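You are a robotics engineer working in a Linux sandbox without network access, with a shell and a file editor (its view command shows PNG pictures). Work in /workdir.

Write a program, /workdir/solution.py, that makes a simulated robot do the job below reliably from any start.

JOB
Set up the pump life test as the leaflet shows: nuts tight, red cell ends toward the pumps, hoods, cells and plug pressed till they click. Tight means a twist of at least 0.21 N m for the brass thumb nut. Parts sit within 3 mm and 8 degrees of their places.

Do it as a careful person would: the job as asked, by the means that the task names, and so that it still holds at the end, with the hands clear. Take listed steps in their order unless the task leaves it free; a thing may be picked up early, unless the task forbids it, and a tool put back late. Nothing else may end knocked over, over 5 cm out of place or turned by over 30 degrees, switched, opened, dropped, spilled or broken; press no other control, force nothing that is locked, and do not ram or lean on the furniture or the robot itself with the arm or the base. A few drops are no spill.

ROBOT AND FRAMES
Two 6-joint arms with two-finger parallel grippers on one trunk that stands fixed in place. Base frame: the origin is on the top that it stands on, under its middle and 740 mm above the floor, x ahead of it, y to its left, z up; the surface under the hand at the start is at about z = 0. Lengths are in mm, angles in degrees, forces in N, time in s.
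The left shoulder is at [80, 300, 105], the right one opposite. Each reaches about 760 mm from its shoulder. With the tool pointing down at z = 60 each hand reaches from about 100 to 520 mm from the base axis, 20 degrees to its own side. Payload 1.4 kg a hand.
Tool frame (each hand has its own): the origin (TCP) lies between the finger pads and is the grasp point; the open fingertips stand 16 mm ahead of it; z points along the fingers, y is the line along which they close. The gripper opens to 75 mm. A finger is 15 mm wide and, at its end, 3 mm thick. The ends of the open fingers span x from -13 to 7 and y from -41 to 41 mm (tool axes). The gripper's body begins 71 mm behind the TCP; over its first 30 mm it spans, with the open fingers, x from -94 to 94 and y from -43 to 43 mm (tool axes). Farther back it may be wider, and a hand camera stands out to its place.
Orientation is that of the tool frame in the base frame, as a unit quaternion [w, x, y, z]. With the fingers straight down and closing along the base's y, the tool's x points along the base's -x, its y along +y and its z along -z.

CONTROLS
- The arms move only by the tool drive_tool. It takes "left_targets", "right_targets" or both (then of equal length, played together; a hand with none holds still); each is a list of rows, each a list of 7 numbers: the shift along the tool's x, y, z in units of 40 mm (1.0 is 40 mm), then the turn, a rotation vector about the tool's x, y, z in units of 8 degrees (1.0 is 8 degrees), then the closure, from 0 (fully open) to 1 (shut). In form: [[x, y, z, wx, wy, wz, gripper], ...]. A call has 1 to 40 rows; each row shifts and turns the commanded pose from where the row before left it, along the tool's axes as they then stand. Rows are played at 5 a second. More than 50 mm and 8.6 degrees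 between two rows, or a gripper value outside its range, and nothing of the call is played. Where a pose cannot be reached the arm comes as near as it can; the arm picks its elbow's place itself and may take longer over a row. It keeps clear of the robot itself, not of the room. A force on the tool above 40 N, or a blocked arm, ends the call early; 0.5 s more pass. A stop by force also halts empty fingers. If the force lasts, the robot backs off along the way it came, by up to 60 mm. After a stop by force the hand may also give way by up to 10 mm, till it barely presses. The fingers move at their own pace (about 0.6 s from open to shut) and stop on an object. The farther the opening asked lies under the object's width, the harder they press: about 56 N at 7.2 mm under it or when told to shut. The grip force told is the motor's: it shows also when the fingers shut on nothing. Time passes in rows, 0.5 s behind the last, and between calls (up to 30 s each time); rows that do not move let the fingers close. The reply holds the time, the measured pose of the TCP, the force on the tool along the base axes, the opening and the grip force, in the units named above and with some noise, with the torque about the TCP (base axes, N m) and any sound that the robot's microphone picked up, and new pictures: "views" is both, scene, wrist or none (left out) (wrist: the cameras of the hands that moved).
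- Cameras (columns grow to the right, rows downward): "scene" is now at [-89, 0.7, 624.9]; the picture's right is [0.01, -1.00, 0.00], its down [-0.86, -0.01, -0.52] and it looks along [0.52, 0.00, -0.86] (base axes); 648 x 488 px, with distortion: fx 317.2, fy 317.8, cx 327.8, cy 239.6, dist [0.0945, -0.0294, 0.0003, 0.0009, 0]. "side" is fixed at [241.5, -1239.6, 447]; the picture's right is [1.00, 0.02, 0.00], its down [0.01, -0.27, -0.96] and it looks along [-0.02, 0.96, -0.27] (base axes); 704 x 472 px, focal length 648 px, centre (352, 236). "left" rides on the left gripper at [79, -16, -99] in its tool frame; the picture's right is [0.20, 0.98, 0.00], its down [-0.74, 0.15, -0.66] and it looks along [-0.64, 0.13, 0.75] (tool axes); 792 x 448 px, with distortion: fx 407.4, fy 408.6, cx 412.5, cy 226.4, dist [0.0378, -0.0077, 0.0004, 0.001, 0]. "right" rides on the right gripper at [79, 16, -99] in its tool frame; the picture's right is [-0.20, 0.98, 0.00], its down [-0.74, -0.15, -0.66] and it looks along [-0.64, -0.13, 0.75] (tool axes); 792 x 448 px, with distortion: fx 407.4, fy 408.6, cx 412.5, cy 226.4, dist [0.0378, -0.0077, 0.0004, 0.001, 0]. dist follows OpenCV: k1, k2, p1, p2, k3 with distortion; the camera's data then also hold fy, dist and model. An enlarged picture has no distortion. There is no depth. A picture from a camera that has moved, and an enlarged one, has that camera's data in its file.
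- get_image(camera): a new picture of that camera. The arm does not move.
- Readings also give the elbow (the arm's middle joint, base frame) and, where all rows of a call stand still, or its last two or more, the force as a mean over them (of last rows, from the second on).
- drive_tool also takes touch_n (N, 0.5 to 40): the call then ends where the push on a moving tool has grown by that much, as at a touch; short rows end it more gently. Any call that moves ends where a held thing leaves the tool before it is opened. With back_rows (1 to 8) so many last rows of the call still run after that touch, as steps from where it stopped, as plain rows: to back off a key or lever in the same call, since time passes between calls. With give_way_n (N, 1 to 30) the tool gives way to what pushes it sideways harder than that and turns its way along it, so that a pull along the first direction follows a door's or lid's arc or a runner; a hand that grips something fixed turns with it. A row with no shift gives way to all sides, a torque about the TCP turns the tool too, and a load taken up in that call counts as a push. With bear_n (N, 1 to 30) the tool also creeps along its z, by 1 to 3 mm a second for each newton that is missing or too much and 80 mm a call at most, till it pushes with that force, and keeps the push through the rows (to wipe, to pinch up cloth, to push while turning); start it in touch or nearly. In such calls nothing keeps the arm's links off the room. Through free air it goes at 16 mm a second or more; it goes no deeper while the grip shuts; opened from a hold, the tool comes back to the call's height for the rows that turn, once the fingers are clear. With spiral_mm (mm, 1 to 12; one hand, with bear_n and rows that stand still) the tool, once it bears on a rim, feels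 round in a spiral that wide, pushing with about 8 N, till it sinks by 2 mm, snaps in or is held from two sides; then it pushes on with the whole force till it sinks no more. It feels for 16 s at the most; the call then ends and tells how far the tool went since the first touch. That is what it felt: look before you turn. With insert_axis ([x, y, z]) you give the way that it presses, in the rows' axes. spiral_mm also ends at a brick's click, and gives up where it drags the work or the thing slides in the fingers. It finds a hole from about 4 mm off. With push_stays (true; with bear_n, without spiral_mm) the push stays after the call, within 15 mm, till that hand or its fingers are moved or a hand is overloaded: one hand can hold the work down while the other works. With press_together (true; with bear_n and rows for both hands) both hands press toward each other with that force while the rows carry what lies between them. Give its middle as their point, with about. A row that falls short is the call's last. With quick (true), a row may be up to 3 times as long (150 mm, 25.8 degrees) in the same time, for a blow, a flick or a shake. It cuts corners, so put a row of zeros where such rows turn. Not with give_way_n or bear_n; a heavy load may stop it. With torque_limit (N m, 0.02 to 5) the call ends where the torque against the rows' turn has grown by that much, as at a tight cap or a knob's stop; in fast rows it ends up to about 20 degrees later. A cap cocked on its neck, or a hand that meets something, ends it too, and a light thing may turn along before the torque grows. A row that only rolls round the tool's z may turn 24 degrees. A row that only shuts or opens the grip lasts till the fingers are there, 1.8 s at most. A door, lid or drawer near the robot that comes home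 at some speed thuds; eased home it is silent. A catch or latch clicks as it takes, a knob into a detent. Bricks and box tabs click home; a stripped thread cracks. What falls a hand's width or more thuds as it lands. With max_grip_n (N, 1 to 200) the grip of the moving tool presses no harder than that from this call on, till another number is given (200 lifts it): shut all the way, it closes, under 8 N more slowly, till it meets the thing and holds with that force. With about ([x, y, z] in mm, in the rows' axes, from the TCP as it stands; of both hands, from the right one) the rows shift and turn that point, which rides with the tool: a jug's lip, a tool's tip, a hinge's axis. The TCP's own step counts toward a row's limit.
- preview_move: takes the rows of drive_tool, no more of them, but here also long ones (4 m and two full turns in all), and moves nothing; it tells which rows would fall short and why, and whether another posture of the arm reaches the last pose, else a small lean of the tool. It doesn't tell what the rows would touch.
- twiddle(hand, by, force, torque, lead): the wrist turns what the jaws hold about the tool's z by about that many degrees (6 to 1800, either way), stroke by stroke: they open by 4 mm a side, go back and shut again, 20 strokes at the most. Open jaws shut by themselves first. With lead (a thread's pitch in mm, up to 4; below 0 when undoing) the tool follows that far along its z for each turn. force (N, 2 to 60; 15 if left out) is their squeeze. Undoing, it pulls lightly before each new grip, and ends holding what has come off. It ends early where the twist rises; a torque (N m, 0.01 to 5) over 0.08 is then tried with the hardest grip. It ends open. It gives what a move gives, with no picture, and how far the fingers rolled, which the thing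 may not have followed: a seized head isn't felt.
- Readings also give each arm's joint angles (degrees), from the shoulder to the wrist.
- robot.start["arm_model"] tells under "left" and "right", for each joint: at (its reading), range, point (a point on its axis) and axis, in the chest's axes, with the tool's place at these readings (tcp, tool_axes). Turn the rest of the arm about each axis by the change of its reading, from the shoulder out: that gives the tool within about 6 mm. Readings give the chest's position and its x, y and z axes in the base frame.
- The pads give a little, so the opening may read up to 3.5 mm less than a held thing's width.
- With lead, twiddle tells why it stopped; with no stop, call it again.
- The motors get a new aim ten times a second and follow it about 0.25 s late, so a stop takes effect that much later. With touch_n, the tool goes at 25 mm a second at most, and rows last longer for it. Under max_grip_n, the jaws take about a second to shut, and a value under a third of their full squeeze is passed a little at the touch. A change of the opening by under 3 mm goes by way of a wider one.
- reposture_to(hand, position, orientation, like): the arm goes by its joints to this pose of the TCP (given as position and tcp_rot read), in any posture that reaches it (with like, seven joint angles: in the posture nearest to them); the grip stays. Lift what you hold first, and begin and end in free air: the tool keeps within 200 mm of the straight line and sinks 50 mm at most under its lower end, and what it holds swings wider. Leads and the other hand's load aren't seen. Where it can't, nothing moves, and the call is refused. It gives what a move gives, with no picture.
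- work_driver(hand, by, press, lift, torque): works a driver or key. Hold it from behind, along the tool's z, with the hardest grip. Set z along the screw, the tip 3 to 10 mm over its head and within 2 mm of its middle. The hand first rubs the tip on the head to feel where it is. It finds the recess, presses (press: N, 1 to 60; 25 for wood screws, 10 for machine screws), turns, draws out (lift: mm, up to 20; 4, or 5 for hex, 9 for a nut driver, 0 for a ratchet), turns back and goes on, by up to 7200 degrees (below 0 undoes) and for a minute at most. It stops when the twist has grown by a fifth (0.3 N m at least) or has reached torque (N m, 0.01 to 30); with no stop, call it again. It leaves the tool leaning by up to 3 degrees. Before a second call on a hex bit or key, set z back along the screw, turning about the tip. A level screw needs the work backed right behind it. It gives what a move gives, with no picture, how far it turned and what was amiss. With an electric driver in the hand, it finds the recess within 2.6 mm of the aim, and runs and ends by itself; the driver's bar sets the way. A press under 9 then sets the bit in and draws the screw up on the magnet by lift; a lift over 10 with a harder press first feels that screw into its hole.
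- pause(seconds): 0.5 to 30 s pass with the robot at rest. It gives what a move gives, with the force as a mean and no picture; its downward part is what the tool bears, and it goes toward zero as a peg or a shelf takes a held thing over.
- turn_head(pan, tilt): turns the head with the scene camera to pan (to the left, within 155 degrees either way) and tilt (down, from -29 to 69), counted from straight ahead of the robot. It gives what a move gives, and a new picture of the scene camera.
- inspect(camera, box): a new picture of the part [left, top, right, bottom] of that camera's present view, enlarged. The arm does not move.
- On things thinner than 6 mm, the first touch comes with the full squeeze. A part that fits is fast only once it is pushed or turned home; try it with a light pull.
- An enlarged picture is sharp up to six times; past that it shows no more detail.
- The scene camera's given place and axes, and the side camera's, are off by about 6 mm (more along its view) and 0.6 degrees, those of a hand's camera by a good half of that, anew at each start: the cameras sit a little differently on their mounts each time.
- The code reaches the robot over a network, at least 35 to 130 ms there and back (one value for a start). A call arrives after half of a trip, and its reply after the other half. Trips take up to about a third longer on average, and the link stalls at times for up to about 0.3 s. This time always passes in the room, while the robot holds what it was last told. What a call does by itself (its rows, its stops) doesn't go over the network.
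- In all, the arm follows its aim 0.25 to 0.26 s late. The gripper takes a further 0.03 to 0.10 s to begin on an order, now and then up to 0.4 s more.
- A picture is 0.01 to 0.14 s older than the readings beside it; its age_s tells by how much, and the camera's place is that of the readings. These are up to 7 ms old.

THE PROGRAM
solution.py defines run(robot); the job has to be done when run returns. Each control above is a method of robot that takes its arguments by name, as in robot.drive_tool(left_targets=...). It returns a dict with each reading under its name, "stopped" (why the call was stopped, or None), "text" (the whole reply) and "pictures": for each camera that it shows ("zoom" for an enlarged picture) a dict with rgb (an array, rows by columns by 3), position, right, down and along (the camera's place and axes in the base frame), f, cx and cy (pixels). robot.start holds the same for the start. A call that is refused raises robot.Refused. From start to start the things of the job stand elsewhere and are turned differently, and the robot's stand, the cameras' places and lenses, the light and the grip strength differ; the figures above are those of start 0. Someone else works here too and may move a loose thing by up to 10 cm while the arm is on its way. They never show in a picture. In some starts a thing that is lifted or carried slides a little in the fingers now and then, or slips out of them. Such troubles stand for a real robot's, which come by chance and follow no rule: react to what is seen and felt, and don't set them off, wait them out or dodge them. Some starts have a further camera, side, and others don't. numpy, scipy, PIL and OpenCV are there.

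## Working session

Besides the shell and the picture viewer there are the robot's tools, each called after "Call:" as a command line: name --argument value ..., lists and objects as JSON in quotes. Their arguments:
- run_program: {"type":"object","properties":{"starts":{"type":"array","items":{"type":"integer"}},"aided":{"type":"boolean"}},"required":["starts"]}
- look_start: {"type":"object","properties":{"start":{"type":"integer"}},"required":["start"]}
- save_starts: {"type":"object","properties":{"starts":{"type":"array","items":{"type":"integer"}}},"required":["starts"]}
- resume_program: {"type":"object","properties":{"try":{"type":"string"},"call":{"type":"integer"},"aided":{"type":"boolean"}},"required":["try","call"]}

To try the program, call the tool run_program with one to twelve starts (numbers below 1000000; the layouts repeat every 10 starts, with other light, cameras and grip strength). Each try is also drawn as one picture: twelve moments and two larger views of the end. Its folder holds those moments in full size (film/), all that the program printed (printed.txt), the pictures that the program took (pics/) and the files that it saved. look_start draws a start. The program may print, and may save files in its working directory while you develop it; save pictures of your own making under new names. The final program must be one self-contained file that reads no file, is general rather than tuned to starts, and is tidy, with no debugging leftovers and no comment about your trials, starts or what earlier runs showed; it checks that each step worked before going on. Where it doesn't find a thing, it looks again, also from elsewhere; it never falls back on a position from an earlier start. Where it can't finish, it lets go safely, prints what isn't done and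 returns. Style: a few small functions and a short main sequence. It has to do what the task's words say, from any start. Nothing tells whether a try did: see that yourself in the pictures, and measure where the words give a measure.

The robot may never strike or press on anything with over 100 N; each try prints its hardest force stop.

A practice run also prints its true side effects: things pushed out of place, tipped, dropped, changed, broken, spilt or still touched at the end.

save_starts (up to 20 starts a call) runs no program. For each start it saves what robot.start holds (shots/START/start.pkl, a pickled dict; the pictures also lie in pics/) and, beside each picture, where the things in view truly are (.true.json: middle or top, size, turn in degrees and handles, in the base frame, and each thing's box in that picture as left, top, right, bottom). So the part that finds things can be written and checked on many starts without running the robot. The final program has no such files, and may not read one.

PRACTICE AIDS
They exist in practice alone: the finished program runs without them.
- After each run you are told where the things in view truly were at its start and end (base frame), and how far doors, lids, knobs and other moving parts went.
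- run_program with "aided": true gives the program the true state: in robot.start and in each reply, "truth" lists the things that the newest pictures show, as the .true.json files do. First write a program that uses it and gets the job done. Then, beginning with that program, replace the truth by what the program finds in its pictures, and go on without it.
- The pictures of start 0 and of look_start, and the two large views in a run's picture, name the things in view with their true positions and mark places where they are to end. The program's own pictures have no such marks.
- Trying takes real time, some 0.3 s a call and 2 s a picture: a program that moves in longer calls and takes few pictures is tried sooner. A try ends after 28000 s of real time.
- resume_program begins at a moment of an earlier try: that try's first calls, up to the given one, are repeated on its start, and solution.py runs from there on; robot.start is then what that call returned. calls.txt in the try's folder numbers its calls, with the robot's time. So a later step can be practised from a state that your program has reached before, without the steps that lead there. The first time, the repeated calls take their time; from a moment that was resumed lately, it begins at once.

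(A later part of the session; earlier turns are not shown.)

```bash
cd /workdir && cat src/a_head.py src/b_shapes.py
```

```text
"""Sets up the pump life test: sockets, pumps, clamp bar, nuts, hoods, cells, plug.

Things are located by fitting their outlines to the pictures. The fixture is the reference for
all cameras and for the arms' joint errors. Units are mm, degrees and N; a pose is a 4 x 4 matrix.
"""
import contextlib
import copy
import itertools
from dataclasses import dataclass, replace
from typing import Callable

import cv2
import numpy as np
from scipy.ndimage import gaussian_filter1d
from scipy.optimize import least_squares
from scipy.spatial import ConvexHull
from scipy.spatial.transform import Rotation

inv, norm = np.linalg.inv, np.linalg.norm


class Failed(Exception):
    """A step did not work."""


# ---------------------------------------------------------------- poses

UP = np.array([0.0, 0.0, 1.0])
DOWN = np.diag([-1.0, 1.0, -1.0])


def pose(place=(0, 0, 0), axes=np.eye(3)):
    result = np.eye(4)
    result[:3, :3], result[:3, 3] = axes, place
    return result


def turn(vector):
    return cv2.Rodrigues(np.radians(np.asarray(vector, float)))[0]


def turn_vector(axes):
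    return Rotation.from_matrix(axes).as_rotvec(degrees=True)


def apply(frame, points):
    return np.asarray(points, float) @ frame[:3, :3].T + frame[:3, 3]


def nudged(frame, change):
    """The pose shifted along, and turned in place about, the base axes."""
    return pose(frame[:3, 3] + change[:3], turn(change[3:]) @ frame[:3, :3])


def change_to(goal, frame):
    return np.r_[goal[:3, 3] - frame[:3, 3], turn_vector(goal[:3, :3] @ frame[:3, :3].T)]


def raised(frame, height):
    return pose(UP * height) @ frame


def spun(frame, yaw):
    return frame @ pose(axes=turn(UP * yaw))


def level(frame, height=0):
    """The pose set flat, at that height."""
    return pose([*frame[:2, 3], height], turn(UP * bearing(frame[:3, 0])))


def tilt_of(frame):
    return np.degrees(np.arctan2(norm(frame[:2, 2]), frame[2, 2]))


def attitude(yaw, lean=0):
    """Tool axes: fingers down, their tips swung ahead by lean, all turned left by yaw."""
    return turn([0, 0, yaw]) @ turn([0, -lean, 0]) @ DOWN


def bearing(vector):
    return np.degrees(np.arctan2(vector[1], vector[0]))


# ---------------------------------------------------------------- shapes

# Colour cues: weights on red, green and blue whose sum is larger inside an outline than outside.
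LIGHT = np.array([0.5, 0.3, 0.2])
DARK = np.array([-0.1, -0.35, -0.55])
RED = np.array([0.7, -0.7, 0.0])
WARM = np.array([0.7, 0.0, -0.7])
YELLOW = np.array([-0.7, 1.5, -0.9])
GREEN = np.array([-0.7, 1.0, -0.5])
BLUE = np.array([-0.6, 0.1, 0.6])
GREY = np.array([0.8, 0.0, -0.4])


class Piece:
    """A convex piece of a thing. With a cue its outline is looked for; if solid it blocks."""

    def __init__(self, points, cue=None, solid=True):
        self.points, self.cue = np.array(points, float), cue
        self.middle = self.points.mean(0)
        self.radius = norm(self.points - self.middle, axis=1).max()
        self.faces = np.unique(ConvexHull(self.points).equations.round(4), axis=0) if solid else None

    def hull(self):
        """Points spread over its sides, from its first end face to its last."""
        first, last = np.split(self.points, 2) if len(self.points) == 8 else (self.points[:36:4], self.points[-36::4])
        return np.linspace(first, last, 2 + int(norm(first[0] - last[0]) / 12)).reshape(-1, 3)


def box(xs, ys, zs):
    return np.array(list(itertools.product(xs, ys, zs)), float)


def lathe(profile, x=0, y=0):
    """Points on upright circles, each given as (radius, height)."""
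    angles = np.radians(np.arange(0, 360, 10))
    return np.concatenate([np.c_[x + r * np.cos(angles), y + r * np.sin(angles), np.full(36, z)]
                           for r, z in profile])


# The fixture's frame lies under the middle of its plate, x from the cell holders to the pumps.
STATIONS, POSTS, PUMP_ROW, PIN = (75, 25, -25, -75), (124, -124), 40, (-40, -124)


def fixture_pieces():
    pieces = [Piece(box((-79.7, 79.9), (-149.8, 149.8), (0, 11.8)), GREY),
              Piece(lathe([(13, 12), (13, 14.6)], *PIN), DARK),
              Piece(lathe([(4.8, 14.6), (4.8, 23.6), (2.8, 25.6)], *PIN), WARM)]
    for y in STATIONS:
        sides = (y - 11, y + 11)
        pieces += [Piece(np.r_[box((-9.8, 1.8), sides, (12, 27.2)), box((-7.8, 1.8), sides, [29.2])], RED),
                   Piece(box((-67, -9.8), sides, (12, 14.6)), DARK),
                   Piece(box((-67, -63), sides, (12, 29)), DARK),
                   Piece(lathe([(21.3, 17.3)], PUMP_ROW, y), LIGHT, solid=False)]
        pieces += [Piece(box(xs, (y + 7.5 * s, y + 11 * s), (12, 25)))
                   for s in (1, -1) for xs in ((-67, -53), (-19, -9.8))]
    for y in POSTS:
        pieces += [Piece(lathe([(9, 12), (9, 80)], PUMP_ROW, y)),
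                   Piece(lathe([(9, 80)], PUMP_ROW, y), GREY, solid=False),
                   Piece(lathe([(4, 80), (4, 103.5), (2.5, 105)], PUMP_ROW, y))]
    return pieces


def finger_pieces(gap):
    """The fingers in the tool frame."""
    tip = np.r_[box((6.2, -4.8), (-0.1, 2.6), [14.1]), box([6.35], (-0.1, 6.3), [-6.85]),
                box([-23.3], (-0.1, 4), [-6.85])]
    rim = np.r_[box((7, -6), (-0.7, 3.5), [15]), box((7.5, -25), (-0.7, 7.5), [-7])]
    root = np.r_[box((8, -26), (-1, 8), [-5]), box((10, -80), (-1, 27), (-48, -80))]
    return [[Piece((points + [0, gap / 2, 0]) * [1, side, 1], cue) for side in (1, -1)]
            for points, cue in ((tip, DARK), (rim, None), (root, None))]


FIXTURE = fixture_pieces()
LEAFLET = Piece(np.r_[box((212, 400), (-150, 300), [0]), box([400], (-150, 300), [265])])  # behind the fixture
ROBOT = [Piece(np.r_[lathe([(55, 0)]), lathe([(30, 400)], -80)]),  # the head's mast and the arms' feet
         *[Piece(lathe([(40, 0), (40, 75)], 60, y)) for y in (300, -300)],
         *[Piece(box((24, 96), (y - 100, y + 100), (0, 8))) for y in (300, -300)]]
PAD = np.array([-1.0, 0.0, 9.0])  # the point between the fingertips that grips


@dataclass(eq=False)
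class Kind:
    """A sort of part. Its frame lies under its middle, a cell's on its axis; lengths run along x."""
    name: str
    pieces: list
    masks: Callable  # from red, green and blue to masks, one of which shows its coloured patch
    patch: tuple  # that patch's height, and its least and greatest area
    width: float  # between the fingers
    tips: float  # how far down the fingertips reach
    seats: list  # its places on the fixture
    depth: float  # how high above such a place it is clear of everything
    mouth: float  # how high above it the close fit begins
    rests: tuple = (0, 12)  # the heights at which it may wait, the usual one first
    round: bool = True
    leans: tuple = (22, 32, 12, 0, -15, -28, 40, -35, -40)  # of the fingers that grip it, the best first
    clicks: bool = False
    thread: float = 0  # how far it is screwed down
    weight: float = 0.3
    tray: tuple = ()  # what it stands in at first

    def __post_init__(self):
        self.bulk = np.concatenate([piece.hull() for piece in self.pieces if piece.faces is not None])
        self.height = self.bulk[:, 2].max()
        self.marks = np.zeros((1, 3)) if self.round else np.outer([0.9, -0.9], [self.bulk[:, 0].max(), 0, 0])

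    def grasp(self, yaw, lean):
        """The hand's pose in the part's frame."""
        axes = attitude(yaw, lean)
        lowest = ((box((6.2, -4.8), [0], [14.1]) - PAD) @ axes[2]).min()
        return pose(UP * (self.tips - lowest) - axes @ PAD, axes)

    def middle(self, frame):
        return apply(frame, self.bulk.mean(0))

    def resting(self, axes, spot):
        """The pose with these axes in which it touches the table, its middle over a spot."""
        bulk = self.bulk @ axes.T
        return pose([*(spot[:2] - bulk.mean(0)[:2]), -bulk[:, 2].min()], axes)


@dataclass(eq=False)
class Part:
    kind: Kind
    pose: np.ndarray
    stray: bool = False  # it does not stand as usual, but as it fell


def row(x, ys, z, yaw=0):
    return [pose([x, y, z], turn(UP * yaw)) for y in ys]


SOCKET = Kind(
    "socket",
    [Piece(lathe([(16.4, 0), (17, 9), (17, 25.7)]), DARK), Piece(lathe([(12.7, 25.9)]), -LIGHT, solid=False)],
    lambda r, g, b: [(r < level) & (b < 1.35 * r + 6) & (r < 1.5 * b + 6) for level in (22, 36, 85)],
    patch=(15, 300, 2200), width=34, tips=10, seats=row(PUMP_ROW, STATIONS[::-1], 12), depth=6, mouth=6)
PUMP = Kind(
    "pump",
    [Piece(lathe([(12, 0), (12, 22.3)])), Piece(lathe([(12.3, 22.3), (12.3, 32.8)]), GREEN),
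     Piece(lathe([(12.3, 32.8), (12.5, 51.9)]), LIGHT), Piece(lathe([(12.5, 51.9), (12.5, 53.9)]), DARK),
     Piece(lathe([(12.5, 53.9), (12.5, 61)]), LIGHT), Piece(lathe([(8, 61), (8, 94)]))],
    lambda r, g, b: [(g > 1.6 * r) & (g > 1.35 * b)],
    patch=(27, 60, 600), width=24.5, tips=39, seats=row(PUMP_ROW, STATIONS[::-1], 18), depth=20, mouth=20,
    rests=(8, 0), tray=(Piece(box((-30, 30), (-30, 30), (0, 6))), Piece(lathe([(17, 6), (17, 23)]))))
BAR = Kind(
    "bar",
    [Piece(box((-137.8, 137.8), (-20.8, 20.8), (0, 6.7)), WARM),
     *[Piece(lathe([(19.1, 6.7), (19.1, 11.8)], x), -WARM) for x in STATIONS],
     *[Piece(lathe([(4.5, 6.9)], x), -WARM, solid=False) for x in POSTS]],
    lambda r, g, b: [cv2.morphologyEx(np.uint8((r > 1.5 * g) & (g > 1.6 * b)), cv2.MORPH_CLOSE, np.ones((9, 9)))],
    patch=(7, 5000, 16000), width=42, tips=-3, seats=row(PUMP_ROW, [0], 80, 90), depth=35, mouth=25,
    rests=(14, 0), round=False, leans=(22, 30, 38, 46), weight=3.0,
    tray=(Piece(box((-28, 28), (-100, 100), (0, 6))),
          *[Piece(box((-24, 24), (y - 4, y + 4), (6, 14))) for y in (50, -50)]))
NUT = Kind(
    "nut",
    [Piece(lathe([(8.8, 0), (8.8, 5.1)])), Piece(lathe([(14, 5.1), (14, 15)]), YELLOW),
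     Piece(lathe([(4.2, 15.2)]), -YELLOW, solid=False)],
    lambda r, g, b: [(g > 1.8 * b) & (r > g) & (r < 1.6 * g)],
    patch=(15, 250, 1300), width=28, tips=4, seats=row(PUMP_ROW, POSTS, 87), depth=18, mouth=18,
    thread=7.5, leans=(0, 12, 24, -15, -28, 38, -35, 45))
HOOD = Kind(
    "hood",
    [Piece(lathe([(14.55, 0), (14.55, 42.8)]), LIGHT), Piece(lathe([(14.6, 42.8), (14.6, 47.8), (12.4, 50)]), GREY)],
    lambda r, g, b: [np.minimum(r, b) > level for level in range(100, 240, 15)],
    patch=(45, 300, 2200), width=29, tips=28, seats=row(PUMP_ROW, STATIONS, 87), depth=26, mouth=5,
    clicks=True)
CELL = Kind(
    "cell",
    [Piece(np.roll(lathe(profile), 1, 1), cue, solid=len(profile) > 1) for profile, cue in (
        ([(7.1, -24.9), (7.1, 14.9)], BLUE), ([(7.1, 14.9), (7.1, 24.2)], RED),
        ([(6.7, 24.4)], BLUE), ([(4.9, 24.4)], -BLUE))],
    lambda r, g, b: [b - r > level for level in (60, 80, 100)],
    patch=(0, 200, 900), width=14.3, tips=-2.8, seats=row(-36, STATIONS, 21.8), depth=15, mouth=13,
    rests=(13.2, 7.2, 19.2), round=False, leans=(26, 32, 20, 10, 0), clicks=True)
PLUG = Kind(
    "plug",
    [Piece(lathe([(11, 0), (11, 21.8), (8.8, 24)]), RED)],
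    lambda r, g, b: [(r > 2.3 * g) & (r > 2 * b) & (r > 50) & (g - b < 0.13 * r)],
    patch=(14, 200, 1000), width=22, tips=7, seats=row(PIN[0], PIN[1:], 14.6), depth=11, mouth=11,
    clicks=True)
KINDS = (SOCKET, PUMP, BAR, NUT, HOOD, CELL, PLUG)  # in the leaflet's order
```

```bash
cd /workdir && cat src/h_job.py
```

```text
# ---------------------------------------------------------------- handling

def best_opening(arm, part, hand):
    """The opening that keeps the fingers farthest from a part and from its neighbours."""
    gaps = part.kind.width + np.arange(7, 17, 3)
    return min(gaps, key=lambda gap: arm.strain([hand], 0, gap, arm.bench.solids())[0])


def grip(arm, part, hand):
    """Close the fingers on a part. Where they meet its tray go a little higher, where nothing, lower."""
    opening = best_opening(arm, part, hand)
    for attempt in range(3):
        arm.set_fingers(opening)
        if attempt == 0:
            arm.settle(raised(hand, headroom(part.kind)), along=5)
            arm.glide(raised(hand, 1))
        arm.settle(hand)
        arm.set_fingers(0, 40)
        note("gripped", part.kind.name, arm.gap, arm.squeeze, change_to(arm.hand, hand))  #DEV
        excess = arm.gap + 1 - part.kind.width
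        if abs(excess) < 2:
            arm.bench.parts.remove(part)
            arm.load, arm.hold = part, inv(arm.hand) @ part.pose
            arm.hold[1, 3] = 0
            return
        hand = raised(hand, 1.8 * np.sign(excess))
    raise Failed(f"the fingers missed the {part.kind.name}")


def take(arm, part, grasp):
    """Look where the part is now, and grip it."""
    for doubt in (12, 4, 4):
        over = raised(part.pose @ grasp, headroom(part.kind))
        arm.opening = best_opening(arm, part, part.pose @ grasp)
        arm.reach(arm.model.joints(over))
        arm.bench.refind(arm.look(), part, doubt)
        shift = norm((part.pose @ grasp - over)[:2, 3])
        if shift > 15:
            raise Failed(f"the {part.kind.name} has been moved")
        if shift < 4:
            break
    grip(arm, part, part.pose @ grasp)


def lift(arm):
    lifted, name = raised(arm.hand, 18), arm.load.kind.name
    arm.glide(lifted)
    if arm.hand[2, 3] < lifted[2, 3] - 12:
        arm.load = None
        raise Failed(f"the {name} does not come up")


def line_up(arm, goal):
    """Bring the load near a pose, and see where it and the fixture truly are."""
    arm.reach(arm.model.joints(goal @ inv(arm.hold)))
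    for _ in range(3):
        view = arm.look()
        arm.check_drift(view)
        arm.check_hold(view)
        miss = change_to(goal, arm.hand @ arm.hold)
        note("line up", miss)  #DEV
        if norm(miss[:2]) < 3.5 and norm(miss[3:]) < 1.5:
            return
        arm.glide(goal @ inv(arm.hold))
        arm.swing_out(arm.joints_for(goal @ inv(arm.hold)))


def press(arm, goal, till_click=False):
    """Push the load down, ever harder, till it is home. Tells whether it got there."""
    hand, foot = goal @ inv(arm.hold), arm.hold[:3, 3]
    if arm.hand[2, 3] > hand[2, 3] + 2:
        arm.glide(hand, 4)
    for force in (5, 9, 13, 17, 22) if till_click else (5, 9, 13):
        arm.push(hand, foot, [force - 2, force, force])
        above = arm.hand[2, 3] - hand[2, 3]
        home = arm.clicks and above < 4 if till_click else above < 2.5
        if home:
            break
    if force > 5:
        arm.push(hand, foot, [4])
    note("PRESSED", arm.load.kind.name, home, force, change_to(arm.hand @ arm.hold, goal))  #DEV
    return home


def insert(arm, goal):
    """Bring the load into its seat. Where it catches, lift it and try a little aside."""
    kind = arm.load.kind
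    rise = kind.depth + HOVER - kind.mouth
    for attempt in range(14):
        if attempt % 2 == 0:
            line_up(arm, raised(goal, kind.depth + HOVER))
        hand = raised(goal, kind.mouth) @ inv(arm.hold)
        to_wrist = bearing(apply(hand, WRIST) - goal[:3, 3])  # a touch bends the hand the other way
        aside = [0.5, 0, 0] + turn(UP * attempt * 137) @ [0.5 * attempt ** 0.5 * (attempt > 1), 0, 0]
        hand = pose(turn(UP * to_wrist) @ aside) @ hand
        arm.clicks = 0
        sunk = arm.dip(hand, apply(arm.hold, kind.marks), rise - 1, 8)
        note("DIP", kind.name, attempt, sunk, change_to(arm.hand @ arm.hold, goal))  #DEV
        if sunk > 2.2 and press(arm, raised(goal, kind.thread), kind.clicks):
            return
        arm.look()  #DEV
        arm.glide(raised(hand, rise), 6)
    raise Failed(f"the {kind.name} does not go into its place")


def release(arm, opening):
    """Open the fingers without pulling at what they hold."""
    arm.load = None
    arm.move([arm.joints])
    arm.set_fingers(opening)


def let_go(arm, kind):
    hand = arm.hand
    release(arm, kind.width + 9)
    arm.glide(raised(hand, headroom(kind)))


def put_down(arm, spot):
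    part = arm.load
    line_up(arm, raised(spot, 10 + HOVER))
    if not press(arm, spot):
        raise Failed(f"something is in the way of the {part.kind.name}")
    part.pose = spot
    arm.bench.parts.append(part)
    let_go(arm, part.kind)


# ---------------------------------------------------------------- nuts

TIGHT = 0.48  # N m as the motors tell it: the 0.21 asked for, the joints' friction and a margin
RUNNING_GRIP = 30  # light enough to slip before the thread is harmed


def yaw_round(arm, goal):
    return bearing((inv(goal) @ arm.hand)[:3, 1]) - 90


def wind(arm, goal, yaws, push=0, **options):
    """Turn the hand round a nut's axis through these yaws. Tells whether the nut stopped it."""
    postures = [arm.joints_for(raised(goal, 2) @ NUT.grasp(yaw, 0)) for yaw in yaws]
    stop = arm.play(arm.aims([joints + lead_for(joints, PAD, -UP * push) for joints in postures]),
                    quick=True, **options)
    if stop and "torque" not in stop and "left the tool" not in stop:
        raise Failed(f"the {arm.name} arm was stopped: {stop}")
    return bool(stop)


def stroke_yaws(arm, goal):
    """The yaws round a nut that the wrist allows, clockwise, and the index of the present one."""
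    now = yaw_round(arm, goal)
    yaws = np.array([yaw for yaw in now - arm.joints[5] + np.arange(132, -133, -11)
                     if leeway(arm.joints_for(goal @ NUT.grasp(yaw, 0))) > 3])
    if len(yaws) < 6:
        raise Failed(f"the {arm.name} wrist cannot turn the nut")
    return yaws, np.argmin(abs(yaws - now))


def regrip(arm, goal, share, force):
    """Let go of the nut and grip it anew, at that share of a stroke."""
    release(arm, NUT.width + 11)
    yaws, now = stroke_yaws(arm, goal)
    first = int(share * len(yaws))
    wind(arm, goal, np.linspace(yaws[now], yaws[first], 2 + abs(now - first) // 2))
    arm.settle(raised(goal, 2) @ NUT.grasp(yaws[first], 0), across=2.5, along=2)
    arm.set_fingers(0, force)
    if abs(arm.gap - NUT.width) > 4:
        raise Failed("the nut is not on its stud")


def tighten(arm, goal):
    """Turn the nut in small steps with a hard grip. Tells whether the twist came well over the one asked."""
    regrip(arm, goal, 0.35, 200)
    start = yaw_round(arm, goal)
    for angle in range(3, 70, 3):
        if wind(arm, goal, [start - angle] * 4):
            break
        note("tighten", angle, arm.torque, arm.gap)  #DEV
        if arm.torque[2] > TIGHT:
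            return True
    return False


def screw(arm, goal):
    """Run the nut down its stud till it meets the bar, then tighten it."""
    arm.set_fingers(0, RUNNING_GRIP)
    for stroke in range(22):
        yaws, now = stroke_yaws(arm, goal)
        met = wind(arm, goal, yaws[now:], push=3, torque_limit=0.15)
        note("stroke", stroke, len(yaws[now:]), met, change_to(arm.hand, goal)[:3], arm.torque, arm.force, arm.gap)  #DEV
        if (met or arm.torque[2] > 0.3 or stroke > 13) and tighten(arm, goal):
            return
        regrip(arm, goal, 0, RUNNING_GRIP)
    raise Failed("the nut does not get tight")


# ---------------------------------------------------------------- the job

def seat(arm, goal):
    """Bring the gripped part home, let go, and see that it stays there."""
    kind, bench = arm.load.kind, arm.bench
    if kind.thread and norm((arm.load.pose - goal)[:2, 3]) < 5:
        goal = level(arm.load.pose, goal[2, 3])
    else:
        lift(arm)
        insert(arm, goal)
    if kind.thread:
        screw(arm, goal)
    let_go(arm, kind)
    view = arm.look()
    arm.check_drift(view)
    fit = bench.fit_in_seat(view, kind)
    if fit.support < 0.3 or fit.pose[2, 3] > goal[2, 3] + 4.5:
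        raise Failed(f"the {kind.name} does not sit in its place")
    bench.fill_seat(kind)


def carry_out(move):
    arm = move.arm
    arm.tried.append(move.part.pose @ move.grasp)
    take(arm, move.part, move.grasp)
    arm.tried.append(move.goal @ move.grasp)
    if move.final:
        seat(arm, move.goal)
        arm.tried.clear()
    else:
        lift(arm)
        put_down(arm, move.goal)
    arm.park()


def back_off(arm):
    """Open the fingers unless they carry a part, and raise the hand a little."""
    if not arm.load and arm.opening == 0:
        release(arm, arm.gap + 12)
    posture = arm.above(arm.hand, 30)
    if arm.hand[2, 3] < 130 and posture is not None:
        arm.glide(arm.model.tool(posture))
        arm.swing_out(arm.joints)


def set_aside(arm):
    """Put the load, if there is one, down wherever that is easiest."""
    part, bench = arm.load, arm.bench
    if not part:
        return
    grasp = inv(arm.hold)
    tilt = 90 if tilt_of(grasp) < 118 else 0
    rests = [part.pose] if part.kind is BAR else rests_for(part.kind, grasp, free_spots(bench, part), tilt)
    best = rests[arm.strain([rest @ grasp for rest in rests], 20, part.kind.width + 5, bench.solids()).argmin()]
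    arm.tried.append(best @ grasp)
    put_down(arm, best)


def withdraw(arm):
    """After a failed step: get the hand free and empty, and park it."""
    for step in (back_off, set_aside, set_aside, Arm.park, set_aside, Arm.park):
        try:
            step(arm)
        except Failed as trouble:
            print(f"While withdrawing, {trouble}.")
            note("FAILED withdraw", trouble)  #DEV


def look_round(arms, point, turns):
    """Pictures of a point by the nearer hand, from as many of these directions as it can manage."""
    arm, other = arms[::1 if point[1] > 0 else -1]
    if norm(off_foot(pose(point))) < 170:
        arm, other = other, arm
    for yaw in turns:
        other.park()
        with contextlib.suppress(Failed):
            view = arm.look_at(point, bearing(point - arm.model.foot[:3, 3]) + yaw, 0, point[2] + 70)
            arm.check_drift(view)
            yield view


def examine(arms, kind, fit):
    """Look at what may be a fallen part from both sides, and note it if it is one."""
    bench, looks = arms[0].bench, 0
    solids = bench.trays + bench.things()
    for view in look_round(arms, kind.middle(fit.pose), (-55, 0, 55)):
        again = Fit(view, fit.pose, kind.pieces, fit.spread(), 30, solids)
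        note("examine", again.support, again.count, again.pose[:3, 3], again.pose[:3, 2], change_to(again.pose, fit.pose))  #DEV
        if again.support > 0.5 and again.count > 25:
            fit, looks = again, looks + 1
    if looks > 1 and lies_free(kind, fit.pose, solids, 9):
        roll = -bearing(fit.pose[2, :0:-1]) if kind is CELL else 0
        bench.parts.append(Part(kind, fit.pose @ pose(axes=turn([roll, 0, 0])), stray=True))


def search(kind, arms, bench):
    """Find the loose parts. While one of a kind is missing, look in its seat, then all over for a fallen one."""
    overviews = bench.survey()
    if not bench.lacks(kind):
        return
    fits = [bench.fit_in_seat(view, kind) for view in look_round(arms, bench.next_seat(kind)[:3, 3], (-20, 20))]
    if fits and min(fit.support for fit in fits) > 0.45:
        bench.parts.append(Part(kind, fits[0].pose, stray=True))
    places = [*bench.last_held, *box((190, 370), (-220, 0, 220), [0])]
    views = itertools.chain(overviews, (view for place in places for view in look_round(arms, place, (-40, 40))))
    examined = []
    while bench.lacks(kind) and (view := next(views, None)):
        limit = len(examined) + 3
        for fit in stray_sightings(view, kind, bench.trays + bench.things(), bench.known(kind)):
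            middle = kind.middle(fit.pose)
            if bench.lacks(kind) and len(examined) < limit and all(norm(middle - other) > 12 for other in examined):
                note("stray", fit.support, fit.count, middle, fit.pose[:3, 2])  #DEV
                examined.append(middle)
                examine(arms, kind, fit)
    for arm in arms:
        arm.park()


def fit_all(kind, arms, bench):
    """Seat all parts of a kind. After a failed step, clear the hands and begin anew with a look."""
    failures = 0
    while bench.open_seats[kind]:
        try:
            checkpoint(arms, bench)  #DEV
            search(kind, arms, bench)
            move = next_move(arms, bench, kind)
            note("MOVE", kind.name, move.arm.name, move.final, move.cost, move.part.pose[:3, 3], move.goal[:3, 3], "lean", np.degrees(np.arcsin(-move.grasp[2, 0])))  #DEV
            carry_out(move)
        except Failed as trouble:
            note("FAILED", trouble, [f.name for f in traceback.extract_tb(trouble.__traceback__)])  #DEV
            for arm in arms:
                withdraw(arm)
            failures += 1
            if failures > 7:
                raise
            print(f"Trying again, as {trouble}.")


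def prepare(robot, bench):
    """Clear the head camera's view, find the fixture and the parts, and calibrate the arms."""
    arms = [Arm(robot, bench, name) for name in ("left", "right")]
    for arm in arms:
        rising = [arm.above(arm.hand, height) for height in (15, 30, 50, 70)]
        arm.move(paced([arm.aim, *rising, PARKED * [arm.side, 1, 1, 1, 1, 1]]))
    bench.find_fixture()
    bench.survey()
    bench.note_trays()
    for arm in arms:
        arm.calibrate()
        arm.park()
    return arms


def run(robot):
    bench = Bench(robot)
    try:
        arms = prepare(robot, bench)
        for kind in KINDS:
            fit_all(kind, arms, bench)
        print("The pump life test is set up.")
    except (Failed, robot.Refused) as trouble:
        note("GIVEUP", trouble)  #DEV
        left = ", ".join(f"{len(seats)} {kind.name}" for kind, seats in bench.open_seats.items() if seats)
        print(f"Stopped, as {trouble}. Not fitted: {left}.")
    bench.look(bench.fixture[:3, 3] + [30, 0, 30], 170)  #DEV
    note("ALLDONE", {k.name: len(v) for k, v in bench.open_seats.items() if v})  #DEV
```

```bash
cd /workdir && cat src/e_arm.py
```

```text
# ---------------------------------------------------------------- arms

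# Balls (x, y, z, radius) that cover one finger, from its inner face, and the rest of the hand.
FINGER_BALLS = np.array([(4.5, 1.4, 12.7, 1.7), (-3.2, 1.4, 12.7, 1.7), (4, 2.3, 4, 2.5), (-10, 2, 4, 2.3),
                         (3, 3.2, -6, 3.4), (-18, 2.5, -6, 3), (2, 5, -18, 5.5), (-13, 5, -18, 5.5),
                         (-28, 4, -19, 5), (1, 8, -32, 8.5), (-22, 8, -32, 8.5), (-45, 7, -35, 7),
                         *[(x, 12, -54, 13) for x in range(-82, 0, 20)]])
BODY_BALLS = np.array([*[(x, y, -80, 19) for x in (-6, -42, -76) for y in (-34, 0, 34)],
                       *[(-44, 0, z, 33) for z in (-115, -150, -185)]])
CAMERA_BALLS = np.array([(86, -17, -108, 19), (55, -13, -115, 10), (20, -8, -120, 10)])
# Balls on the left hand that the robot keeps off the axes of its upper arms.
SHY_BALLS = np.array([(70, -17, -130, 75), (-44, 0, -200, 88), *[(x, y * s, z, r) for s in (1, -1) for x, y, z, r in (
    (0, 39, 12, 51), (0, 42, -25, 54), (-45, 44, -35, 56), (-82, 50, -54, 62), (-10, 60, -70, 59), (-10, 20, -73, 59))]])
FRICTION = np.array([0.33, 0.6, 0.55, 0.5, 0.35, 0.33])  # how far a moving joint trails its aim
# A swing that dies away leaves a joint at its aim in spite of friction.
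SWINGS = np.outer([1, -0.87, 0.75, -0.62, 0.5, -0.36, 0], [0.7, 0.95, -0.95, 0.75, -0.65, 0.65])
WIGGLE = np.array([[0, 0, 0, size * np.cos(angle), size * np.sin(angle), 0]
                   for size in (0.9, 1.3) for angle in np.radians(range(0, 360, 60))])
ALL_JOINTS = np.ones(6, bool)
PARKED = np.array([95.0, -20, 15, -8, 0, 0])  # the left arm, out of the way and of the head camera's view


def off_segment(points, start, end):
    along = np.clip((points - start) @ (end - start) / norm(end - start) ** 2, 0, 1)
    return norm(points - start - np.outer(along, end - start), axis=1)


def off_foot(hand):
    """The level way from the nearer arm's foot to a hand."""
    return hand[:3, 3] * [1, 1, 0] - [60, np.copysign(300, hand[1, 3]), 0]


def distances(balls, solids, table=0):
    """For each ball the distance to the table or the nearest solid, 30 mm at the most."""
    result = np.minimum(balls[:, 2] - balls[:, 3] - table, 30)
    for frame, pieces in solids:
        local = (balls[:, :3] - frame[:3, 3]) @ frame[:3, :3]
        for piece in pieces:
            near = np.flatnonzero(norm(local - piece.middle, axis=1) < piece.radius + balls[:, 3] + 30)
            if piece.faces is not None and len(near):
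                apart = (local[near] @ piece.faces[:, :3].T + piece.faces[:, 3]).max(1) - balls[near, 3]
                result[near] = np.minimum(result[near], apart)
    return result


def effort(first, second):
    """How many rows the move between two postures takes at travelling speed."""
    change = change_to(tool_pose(second), tool_pose(first))
    return max(norm(change[:3]) / 36, norm(change[3:]) / 7.5, abs(second - first).max() / 14)


def paced(path):
    """Postures, one a row, that follow a path of postures and start and end gently."""
    fine = np.concatenate([np.linspace(a, b, 2 + int(2 * effort(a, b))) for a, b in zip(path, path[1:])])
    done = np.cumsum([0] + [effort(a, b) + 1e-6 for a, b in zip(fine, fine[1:])])
    steps = np.r_[0.5, np.ones(max(0, int(np.ceil(done[-1] - 1)))), 0.5]
    marks = np.cumsum(steps) / steps.sum() * done[-1]
    return list(np.stack([np.interp(marks, done, joint) for joint in fine.T], 1))


class Arm:
    """One arm. Poses given to it and told by it are true ones, in the frame of the bench."""

    def __init__(self, robot, bench, name):
        self.robot, self.bench, self.name = robot, bench, name
        self.side = 1 if name == "left" else -1
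        self.model = Calibration(self.side)
        self.balance = 1.0
        self.drift = np.eye(4)  # what the last look at the fixture adds to the model
        self.opening = 75.0
        self.load, self.hold = None, None  # the part in the fingers, and its pose in the tool frame
        self.joints, self.slack, self.clicks = np.zeros(6), np.zeros(6), 0
        self.other_arm = (np.array(skeleton(PARKED)[:2]) + [0, 600, 0]) * [1, -self.side, 1]
        self.tried = []  # the hand poses used since the last success
        self.verdicts = {}  # which postures can be reached as things stand
        self.caution = 1.0  # how many swings' room a posture must have near the robot's body
        self.read(robot.start)
        self.aim = self.joints

    @property
    def hand(self):
        return self.drift @ self.model.tool(self.joints + self.slack)

    def joints_for(self, hand):
        return self.model.joints(inv(self.drift) @ hand)

    def track(self, joints):
        self.slack = np.clip(self.slack - (joints - self.joints), -BACKLASH, BACKLASH)
        self.joints = joints

    def read(self, reply):
        w, *xyz = reply[f"{self.name}_tcp_rot"]
        tool = pose(reply[f"{self.name}_position"], Rotation.from_quat([*xyz, w]).as_matrix())
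        self.track(joints_at(inv(self.model.stand) @ tool))
        self.gap, self.squeeze = reply[f"{self.name}_finger_gap"], reply[f"{self.name}_finger_force"]
        self.force = np.array(reply[f"{self.name}_ft_force"])
        self.torque = np.array(reply[f"{self.name}_ft_torque"])
        self.clicks += any(sound in str(reply.get("heard")) for sound in ("snap", "click"))
        if self.load:
            self.bench.last_held = [self.hand[:3, 3] * [1, 1, 0]]
        note_reply(self, reply)  #DEV

    def rows(self, postures):
        """The rows that lead from the aim through these postures, as an argument of a call."""
        tools = [tool_pose(joints) for joints in (self.aim, *postures)]
        steps = [inv(first) @ second for first, second in zip(tools, tools[1:])]
        return {f"{self.name}_targets": [
            np.r_[step[:3, 3] / 40, turn_vector(step[:3, :3]) / 8, 1 - self.opening / 75].tolist() for step in steps]}

    def play(self, postures, **options):
        """Drive the aim through these postures, one a row. Tells why it stopped early, if it did."""
        longest = 3 if options.get("quick") else 1.1
        way = [joints for first, second in zip((self.aim, *postures), postures)
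               for joints in np.linspace(first, second, 2 + int(effort(first, second) / longest))[1:]]
        for piece in (way[first:first + 40] for first in range(0, len(way), 40)):
            reply = self.robot.drive_tool(**self.rows(piece), **options)
            self.read(reply)
            if reply["stopped"] or any("out of reach" in key for key in reply):
                self.aim = self.joints
                return reply["stopped"]
            self.aim = piece[-1]
        return None

    def move(self, postures, **options):
        stop = self.play(postures, **options)
        if self.load and self.gap < self.load.kind.width - 6:
            self.load = None
            raise Failed("a part slipped out of the fingers")
        if stop:
            raise Failed(f"the {self.name} arm was stopped: {stop}")

    def set_fingers(self, opening, force=200):
        self.opening = float(np.clip(opening, 0, 75))
        self.play([self.aim] * (1 if opening else 3), max_grip_n=force)

    def balls(self, joints, gap, bulk=None):
        """Balls that cover the hand and its load in that posture, and the hand's distance to the upper arms."""
        finger = FINGER_BALLS + [0, gap / 2, 0, 0]
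        balls = np.r_[finger, finger * [1, -1, 1, 1], BODY_BALLS, CAMERA_BALLS * [1, self.side, 1, 1]]
        if bulk is not None:
            balls = np.r_[balls, np.c_[bulk, np.zeros(len(bulk))]]
        shoulder, elbow, motor, tool = skeleton(joints + self.model.bias(joints))
        balls = np.r_[np.c_[apply(tool, balls[:, :3]), balls[:, 3]], [[*motor, 45]]]
        shy = apply(tool, SHY_BALLS[:, :3] * [1, self.side, 1])
        apart = np.minimum(off_segment(shy, shoulder, elbow), off_segment(shy, *self.other_arm) - 20) - SHY_BALLS[:, 3]
        return np.c_[apply(self.model.foot, balls[:, :3]), balls[:, 3]], apart.min()

    def room(self, postures, gap, solids, bulk=None, table=0):
        """The free distance round each ball of the hand: one row for each posture."""
        balls, own = zip(*(self.balls(joints, gap, bulk) for joints in postures))
        return np.c_[distances(np.concatenate(balls), solids, table).reshape(len(own), -1), own]

    def strain(self, hands, rise, gap, solids):
        """How awkward it is to come down by rise mm to each of these poses: infinite if impossible."""
        heights = np.linspace(0, rise, 2 + int(rise / 16))
        costs, ways = np.full(len(hands), np.inf), {}
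        for index, hand in enumerate(hands):
            way = [self.model.joints(raised(hand, height)) for height in heights]
            spare = min(map(leeway, way))
            if spare > 1.5:
                ways[index] = way
                stretch = norm(hand[:2, 3] - self.model.foot[:2, 3]) / 450
                repeats = sum(norm(change_to(hand, earlier)) < 25 for earlier in self.tried)
                costs[index] = 3 * np.exp(-spare / 5) + stretch ** 4 + norm(way[0][4:] / [40, 100]) ** 2 + 2 * repeats
        if ways:
            room = self.room(sum(ways.values(), []), gap, solids, table=-4)
            room = room.reshape(len(ways), len(heights), -1).min(1)
            room[:, 2 * len(FINGER_BALLS):] -= 2
            costs[list(ways)] += np.where(room.min(1) > 0.3, np.exp(-room / 3).sum(1), np.inf)
        return costs

    def above(self, hand, rise, slant=0):
        """The posture above a hand pose, slanting away from the nearer arm's foot, or None.

        The fingers swing outward as far as reach demands.
        """
        shift = UP * rise + slant * min(rise, 60) * off_foot(hand) / norm(off_foot(hand))
        outward = turn(UP * self.model.joints(hand)[0]) @ [0, -1, 0]
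        postures = (self.model.joints(nudged(hand, np.r_[shift, outward * lean])) for lean in range(0, 60, 2))
        return next((joints for joints in postures if leeway(joints) > 1), None)

    def routes(self, target):
        """Ways from the present posture to another: the direct one, then ever higher arches."""
        ends = [self.model.tool(joints) for joints in (self.aim, target)]
        ranges = [norm(off_foot(end)) for end in ends]
        if min(ranges) > 150 or effort(self.aim, target) < 1:
            yield [self.aim, target]
        for slant in (0, 1) if min(ranges) > 150 else (1, 0.3, 0):
            for top in np.arange(min(end[2, 3] for end in ends) + 20, 330, 20):
                up, down = ([self.above(end, rise, slant * (far < 230)) for rise in np.arange(top - end[2, 3], 0, -20)]
                            for end, far in zip(ends, ranges))
                if all(joints is not None for joints in up + down):
                    yield [self.aim, *up[::-1], *down, target]

    def ways_to(self, target):
        """Ways to a posture that keep hand and load clear of everything: roomy ones first."""
        bulk = apply(self.hold, self.load.kind.bulk) if self.load else None
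        gap, solids = self.gap if self.load else self.opening, self.bench.solids()
        narrow = []
        for route in self.routes(target):
            way = paced(route)
            fine = np.concatenate([np.linspace(a, b, 3, endpoint=False) for a, b in zip([self.aim, *way], way)])
            room = self.room([*fine, target], gap, solids, bulk, table=10).min(1)
            index = np.arange(len(room))
            wanted = np.minimum(14, np.minimum(room[0] - 1 + index / 2, room[-1] - 1 + index[::-1] / 2))
            lack = (wanted - room).max()
            if lack <= 0:
                self.spare = -lack, room[0], room[-1]  #DEV
                yield way
            elif lack < 10 and (room >= np.minimum(wanted, 1)).all():
                narrow.append((lack, way))
        for lack, way in sorted(narrow, key=lambda pair: pair[0]):
            self.spare = -lack, room[0], room[-1]  #DEV
            yield way

    def allows(self, way, further=()):
        """Whether the robot, which keeps clear of itself, would go this way and on through further postures."""
        postures = [*way[::-1 - len(way) // 34][::-1], *further]
        return "fall short" not in self.robot.preview_move(**self.rows(postures))["text"]

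    def travel(self, target):
        way = next(filter(self.allows, self.ways_to(target)), None)
        if way is None:
            raise Failed(f"the {self.name} arm has no free way")
        note("travel", target, "rows", len(way), "spare", np.array(self.spare))  #DEV
        self.drift = np.eye(4)
        self.move(way)
        if effort(self.joints, target) > 1:
            raise Failed(f"the {self.name} arm did not arrive")

    def may_reach(self, hand, rise):
        """Whether the hand can come down to a pose. Near the robot's own body the robot is asked."""
        if norm(off_foot(hand)) > 260:
            return True
        descent = [self.model.joints(raised(hand, height)) for height in (rise, rise / 2, 0)]
        key = (self.caution, *descent[0].round(1))
        if key not in self.verdicts:
            way = next(self.ways_to(descent[0]), None)
            swings = self.aims([joints + self.caution * swing for joints in descent for swing in SWINGS[:2]])
            self.verdicts[key] = way is not None and self.allows(way, swings)
            note("may", self.name, hand[:3, 3], descent[0], way is not None, self.verdicts[key])  #DEV
        return self.verdicts[key]

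    def aims(self, postures):
        """What to aim at so that the loaded arm comes to rest in these postures."""
        lift = lead_for(postures[-1], self.hold[:3, 3], UP * self.load.kind.weight) if self.load else 0
        return list(np.clip(np.array(postures) + lift, *LIMITS.T))

    def glide(self, goal, step=10):
        """Move along a straight line, by so many mm a row, with each aim leading by the joint's friction."""
        start = self.hand
        change = change_to(goal, start)
        count = int(max(norm(change[:3]) / step, norm(change[3:]) / 6)) + 1
        way = np.array([self.joints_for(nudged(start, change * k / count)) for k in range(count + 1)])
        if min(map(leeway, way[1:])) < -1:
            raise Failed(f"the {self.name} arm cannot reach that far")
        leading = way[1:] + FRICTION * np.clip(np.diff(way, axis=0) * count / 0.2, -1, 1)
        self.move(self.aims([*leading, leading[-1], way[-1]]))
        note("glide", change[:3], "miss", change_to(goal, self.hand))  #DEV

    def swing_out(self, posture, chosen=ALL_JOINTS):
        """Bring the chosen joints to rest at a posture close by. Tells by how much they missed it.

        Rows only shift the robot's aim, and a stop resets it; where the joints rest shows where it is.
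        """
        self.move(np.where(chosen, self.aims(posture + SWINGS), self.aim))
        self.slack = np.where(chosen, 0, self.slack)
        off = chosen * (self.joints - posture)
        self.aim = self.aim + off * np.clip(abs(off) * 1.3, 0.2, 0.9)
        if chosen.all(): note("  swing", posture, "off", off, "F", self.force)  #DEV
        return abs(off).max()

    def reach(self, posture):
        """Travel to a posture and come to rest there."""
        self.travel(posture)
        if self.swing_out(posture) > 0.7:
            self.swing_out(posture)

    def settle(self, goal, points=(PAD,), across=2.0, along=1.2, course=UP):
        """Correct the pose, by as few joints as will do, till these points of the tool are near enough."""
        exact = self.joints_for(goal)
        weigh = np.eye(3) / across + np.outer(course, course) * (1 / along - 1 / across)
        for attempt in range(8):
            if attempt > 1 and norm(goal[:3, 3] - self.hand[:3, 3]) > 7:
                break
            miss = (apply(goal, points) - apply(self.hand, points)) @ weigh
            upright = norm(change_to(goal, self.hand)[3:]) < 1.2
            note("  settle", norm(miss, axis=1).max(), change_to(goal, self.hand), exact - self.joints)  #DEV
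            if upright and norm(miss, axis=1).max() < 1:
                return
            for chosen in np.array([[0, 0, 0, 1, 1, 1], [0, 1, 0, 1, 1, 1], ALL_JOINTS], bool):
                slopes = (levers(self.joints, points) @ weigh).reshape(6, -1) * chosen[:, None]
                rest = miss.ravel() - (exact - self.joints) @ slopes
                extra = np.linalg.solve(slopes @ slopes.T + np.eye(6) / 2, slopes @ rest)
                if upright and abs(rest - extra @ slopes).max() < 0.6 and norm(extra[3:]) < 0.75:
                    break
            self.swing_out(exact + extra, chosen)
        if norm(goal[:3, 3] - self.hand[:3, 3]) > 5:
            raise Failed(f"something is in the {self.name} hand's way")

    def dip(self, goal, points, rise, depth):
        """Bring tool points down through a pose by the shoulder alone, which keeps them on course.

        Where they catch, the wrist wiggles. Tells how far they got beyond the pose.
        """
        joints = self.joints_for(goal)
        course = levers(joints, points)[1].mean(0)
        down = np.array([0, -1 / course[2], 0, 0, 0, 0])
        over = self.drift @ self.model.tool(joints - down * rise)
        self.settle(over, points, across=0.7, along=4, course=course / norm(course))

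        def sunk():
            return (apply(goal, points) - apply(self.hand, points))[:, 2].mean()

        way = depth - sunk()
        first = np.where(down, self.aims([self.joints + FRICTION])[0], self.aim)
        self.move([first + down * min(mm, way) for mm in np.arange(3, way + 6, 3)])
        if sunk() < 3:
            note("STALL", sunk(), change_to(self.hand, goal))  #DEV
            self.move([*(self.aim + WIGGLE), self.aim])
        return sunk()

    def push(self, hand, point, forces):
        """Bear down at a point of the tool, which stays at that pose, with these forces, one a row."""
        joints = self.joints_for(hand)
        postures = self.aims([joints + lead_for(joints, point, -UP * force) for force in forces])
        self.move(paced([self.aim, postures[0]]) + postures[1:])
        note("push", forces[-1], change_to(self.hand, hand), self.force, "clicks", self.clicks)  #DEV

    def look(self):
        """A picture of the hand's camera."""
        view = View(self.robot.get_image(camera=self.name)["pictures"][self.name], self.balance)
        self.track(self.model.reading(view))
        view.joints = self.joints + self.slack
        note_view(view, self)  #DEV
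        return self.placed(view)

    def placed(self, view):
        hand = self.drift @ self.model.tool(view.joints)
        _, rims, roots = finger_pieces(self.gap)
        view.pose, view.blockers = hand @ self.model.mount, [(hand, rims + roots)]
        return view

    def sight_fixture(self, view, widely=False):
        self.placed(view)
        rolls, depths, reach = ((-8, -4, 0, 4, 8), (-12, 0, 12), 80) if widely else ((0,), (0,), 25)
        guesses = [view.pose @ pose(UP * depth, turn(UP * roll)) @ inv(view.pose) @ self.bench.fixture
                   for roll in rolls for depth in depths]
        fits = [Fit(view, guess, FIXTURE, [20, 20, 20, 4, 4, 4], reach) for guess in guesses]
        return max((fit for fit in fits if fit.support > 0.58 and fit.count > 250),
                   key=lambda fit: fit.support, default=None)

    def check_drift(self, view):
        """Correct the hand's pose by what the picture shows of the fixture."""
        load = [(self.hand @ self.hold, self.load.kind.pieces)] if self.load else []
        fit = Fit(view, self.bench.fixture, self.bench.assembly, [1.5, 1.5, 1, 0.2, 0.2, 0.3], 8, load)
        before = self.hand  #DEV
        if fit.support > 0.45 and fit.count > 80:
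            self.drift = self.bench.fixture @ inv(fit.pose) @ self.drift
            self.placed(view)
        note("drift", fit.support, fit.count, change_to(self.hand, before))  #DEV

    def check_hold(self, view):
        """See how the load sits in the fingers: as it did, sunk, or slid and turned along their faces."""
        kind, hand = self.load.kind, self.hand
        steady = [1.5, 0.5, 1.5, 1.5, 3, 1.5] if self.load.stray else [0.7, 0.5, 0.3, 0.2, 0.5, 0.3]
        fits = []
        for deviations, sinking, reach in ((steady, 0, 5), (steady, 5, 30), ([4, 0.5, 4, 0.3, 6, 0.5], 0, 30)):
            axes = np.c_[np.kron(np.eye(2), hand[:3, :3]) * deviations, np.eye(6)[2] * sinking]
            fits.append(Fit(view, hand @ self.hold, kind.pieces, axes @ axes.T, reach))
        fit = fits[np.argmax([fit.support - handicap for fit, handicap in zip(fits, (0, 0.12, 0.27))])]
        note("hold", kind.name, fits.index(fit), *[np.r_[f.support, change_to(inv(hand) @ f.pose, self.hold)[[0, 1, 2, 4]]] for f in fits])  #DEV
        if fit.support > 0.3:
            self.hold = inv(hand) @ fit.pose

    def look_at(self, point, yaw, lean, height):
        """A picture of a point, taken with the fingers in that attitude, at that height or as low as is safe."""
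        axes = attitude(yaw, lean)
        eye, sight = axes @ self.model.mount[:3, 3], axes @ [-0.47, 0.1 * self.side, 0.88]
        for z in np.arange(height, height + 140, 20):
            posture = self.above(pose(point - sight * (point[2] - z - eye[2]) / sight[2] - eye, axes), 0)
            if posture is not None and self.room([posture], self.opening, self.bench.solids()).min() > 10:
                self.travel(posture)
                self.play([self.aim])
                return self.look()
        raise Failed(f"the {self.name} hand cannot look there")

    def calibrate(self):
        """Look at the fixture from several postures and work out the arm's errors."""
        views, fits = [], []
        for y, yaw, lean, height in ((70, 10, 0, 130), (90, 75, 20, 135), (60, 95, 0, 135), (0, 50, 25, 130),
                                     (-40, 35, 5, 130), (-30, -10, 15, 110), (40, -30, 10, 110), (50, 20, 25, 70)):
            try:
                views.append(self.look_at(apply(self.bench.fixture, [0, y * self.side, 12]),
                                          -yaw * self.side, lean, height))
            except Failed:
                continue
            fit = (fits and self.sight_fixture(views[-1])) or self.sight_fixture(views[-1], widely=True)
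            if fit:
                fits.append(fit)
                self.model.solve(self.bench.fixture, fits)
        fits = [fit for fit in map(self.sight_fixture, views) if fit]
        if len(fits) < 4:
            raise Failed(f"the {self.name} hand's camera does not find the fixture")
        self.balance = colour_balance(fits)
        blend = copy.copy(views[0])
        blend.rgb, blend.pose, blend.blockers = np.mean([view.rgb for view in views], 0), self.model.mount, []
        tips, _, roots = finger_pieces(self.gap)
        fingers = max((Fit(blend, pose(blend.pose[:3, 2] * depth), tips + roots, [6, 6, 6, 0.3, 0.3, 0.3], 45)
                       for depth in (-6, 0, 6)), key=lambda fit: fit.support)
        self.model.solve(self.bench.fixture, fits, fingers if fingers.support > 0.6 else None)
        note("calibrated", self.name, np.array([f.support for f in fits]), fingers.support, fingers.pose[:3, 3], self.model.errors, self.balance)  #DEV

    def park(self):
        posture = PARKED * [self.side, 1, 1, 1, 1, 1]
        if abs(self.aim - posture).max() > 3:
            self.travel(posture)
            self.opening = 0 if self.load else 50
            self.swing_out(posture)
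        self.verdicts = {}
```

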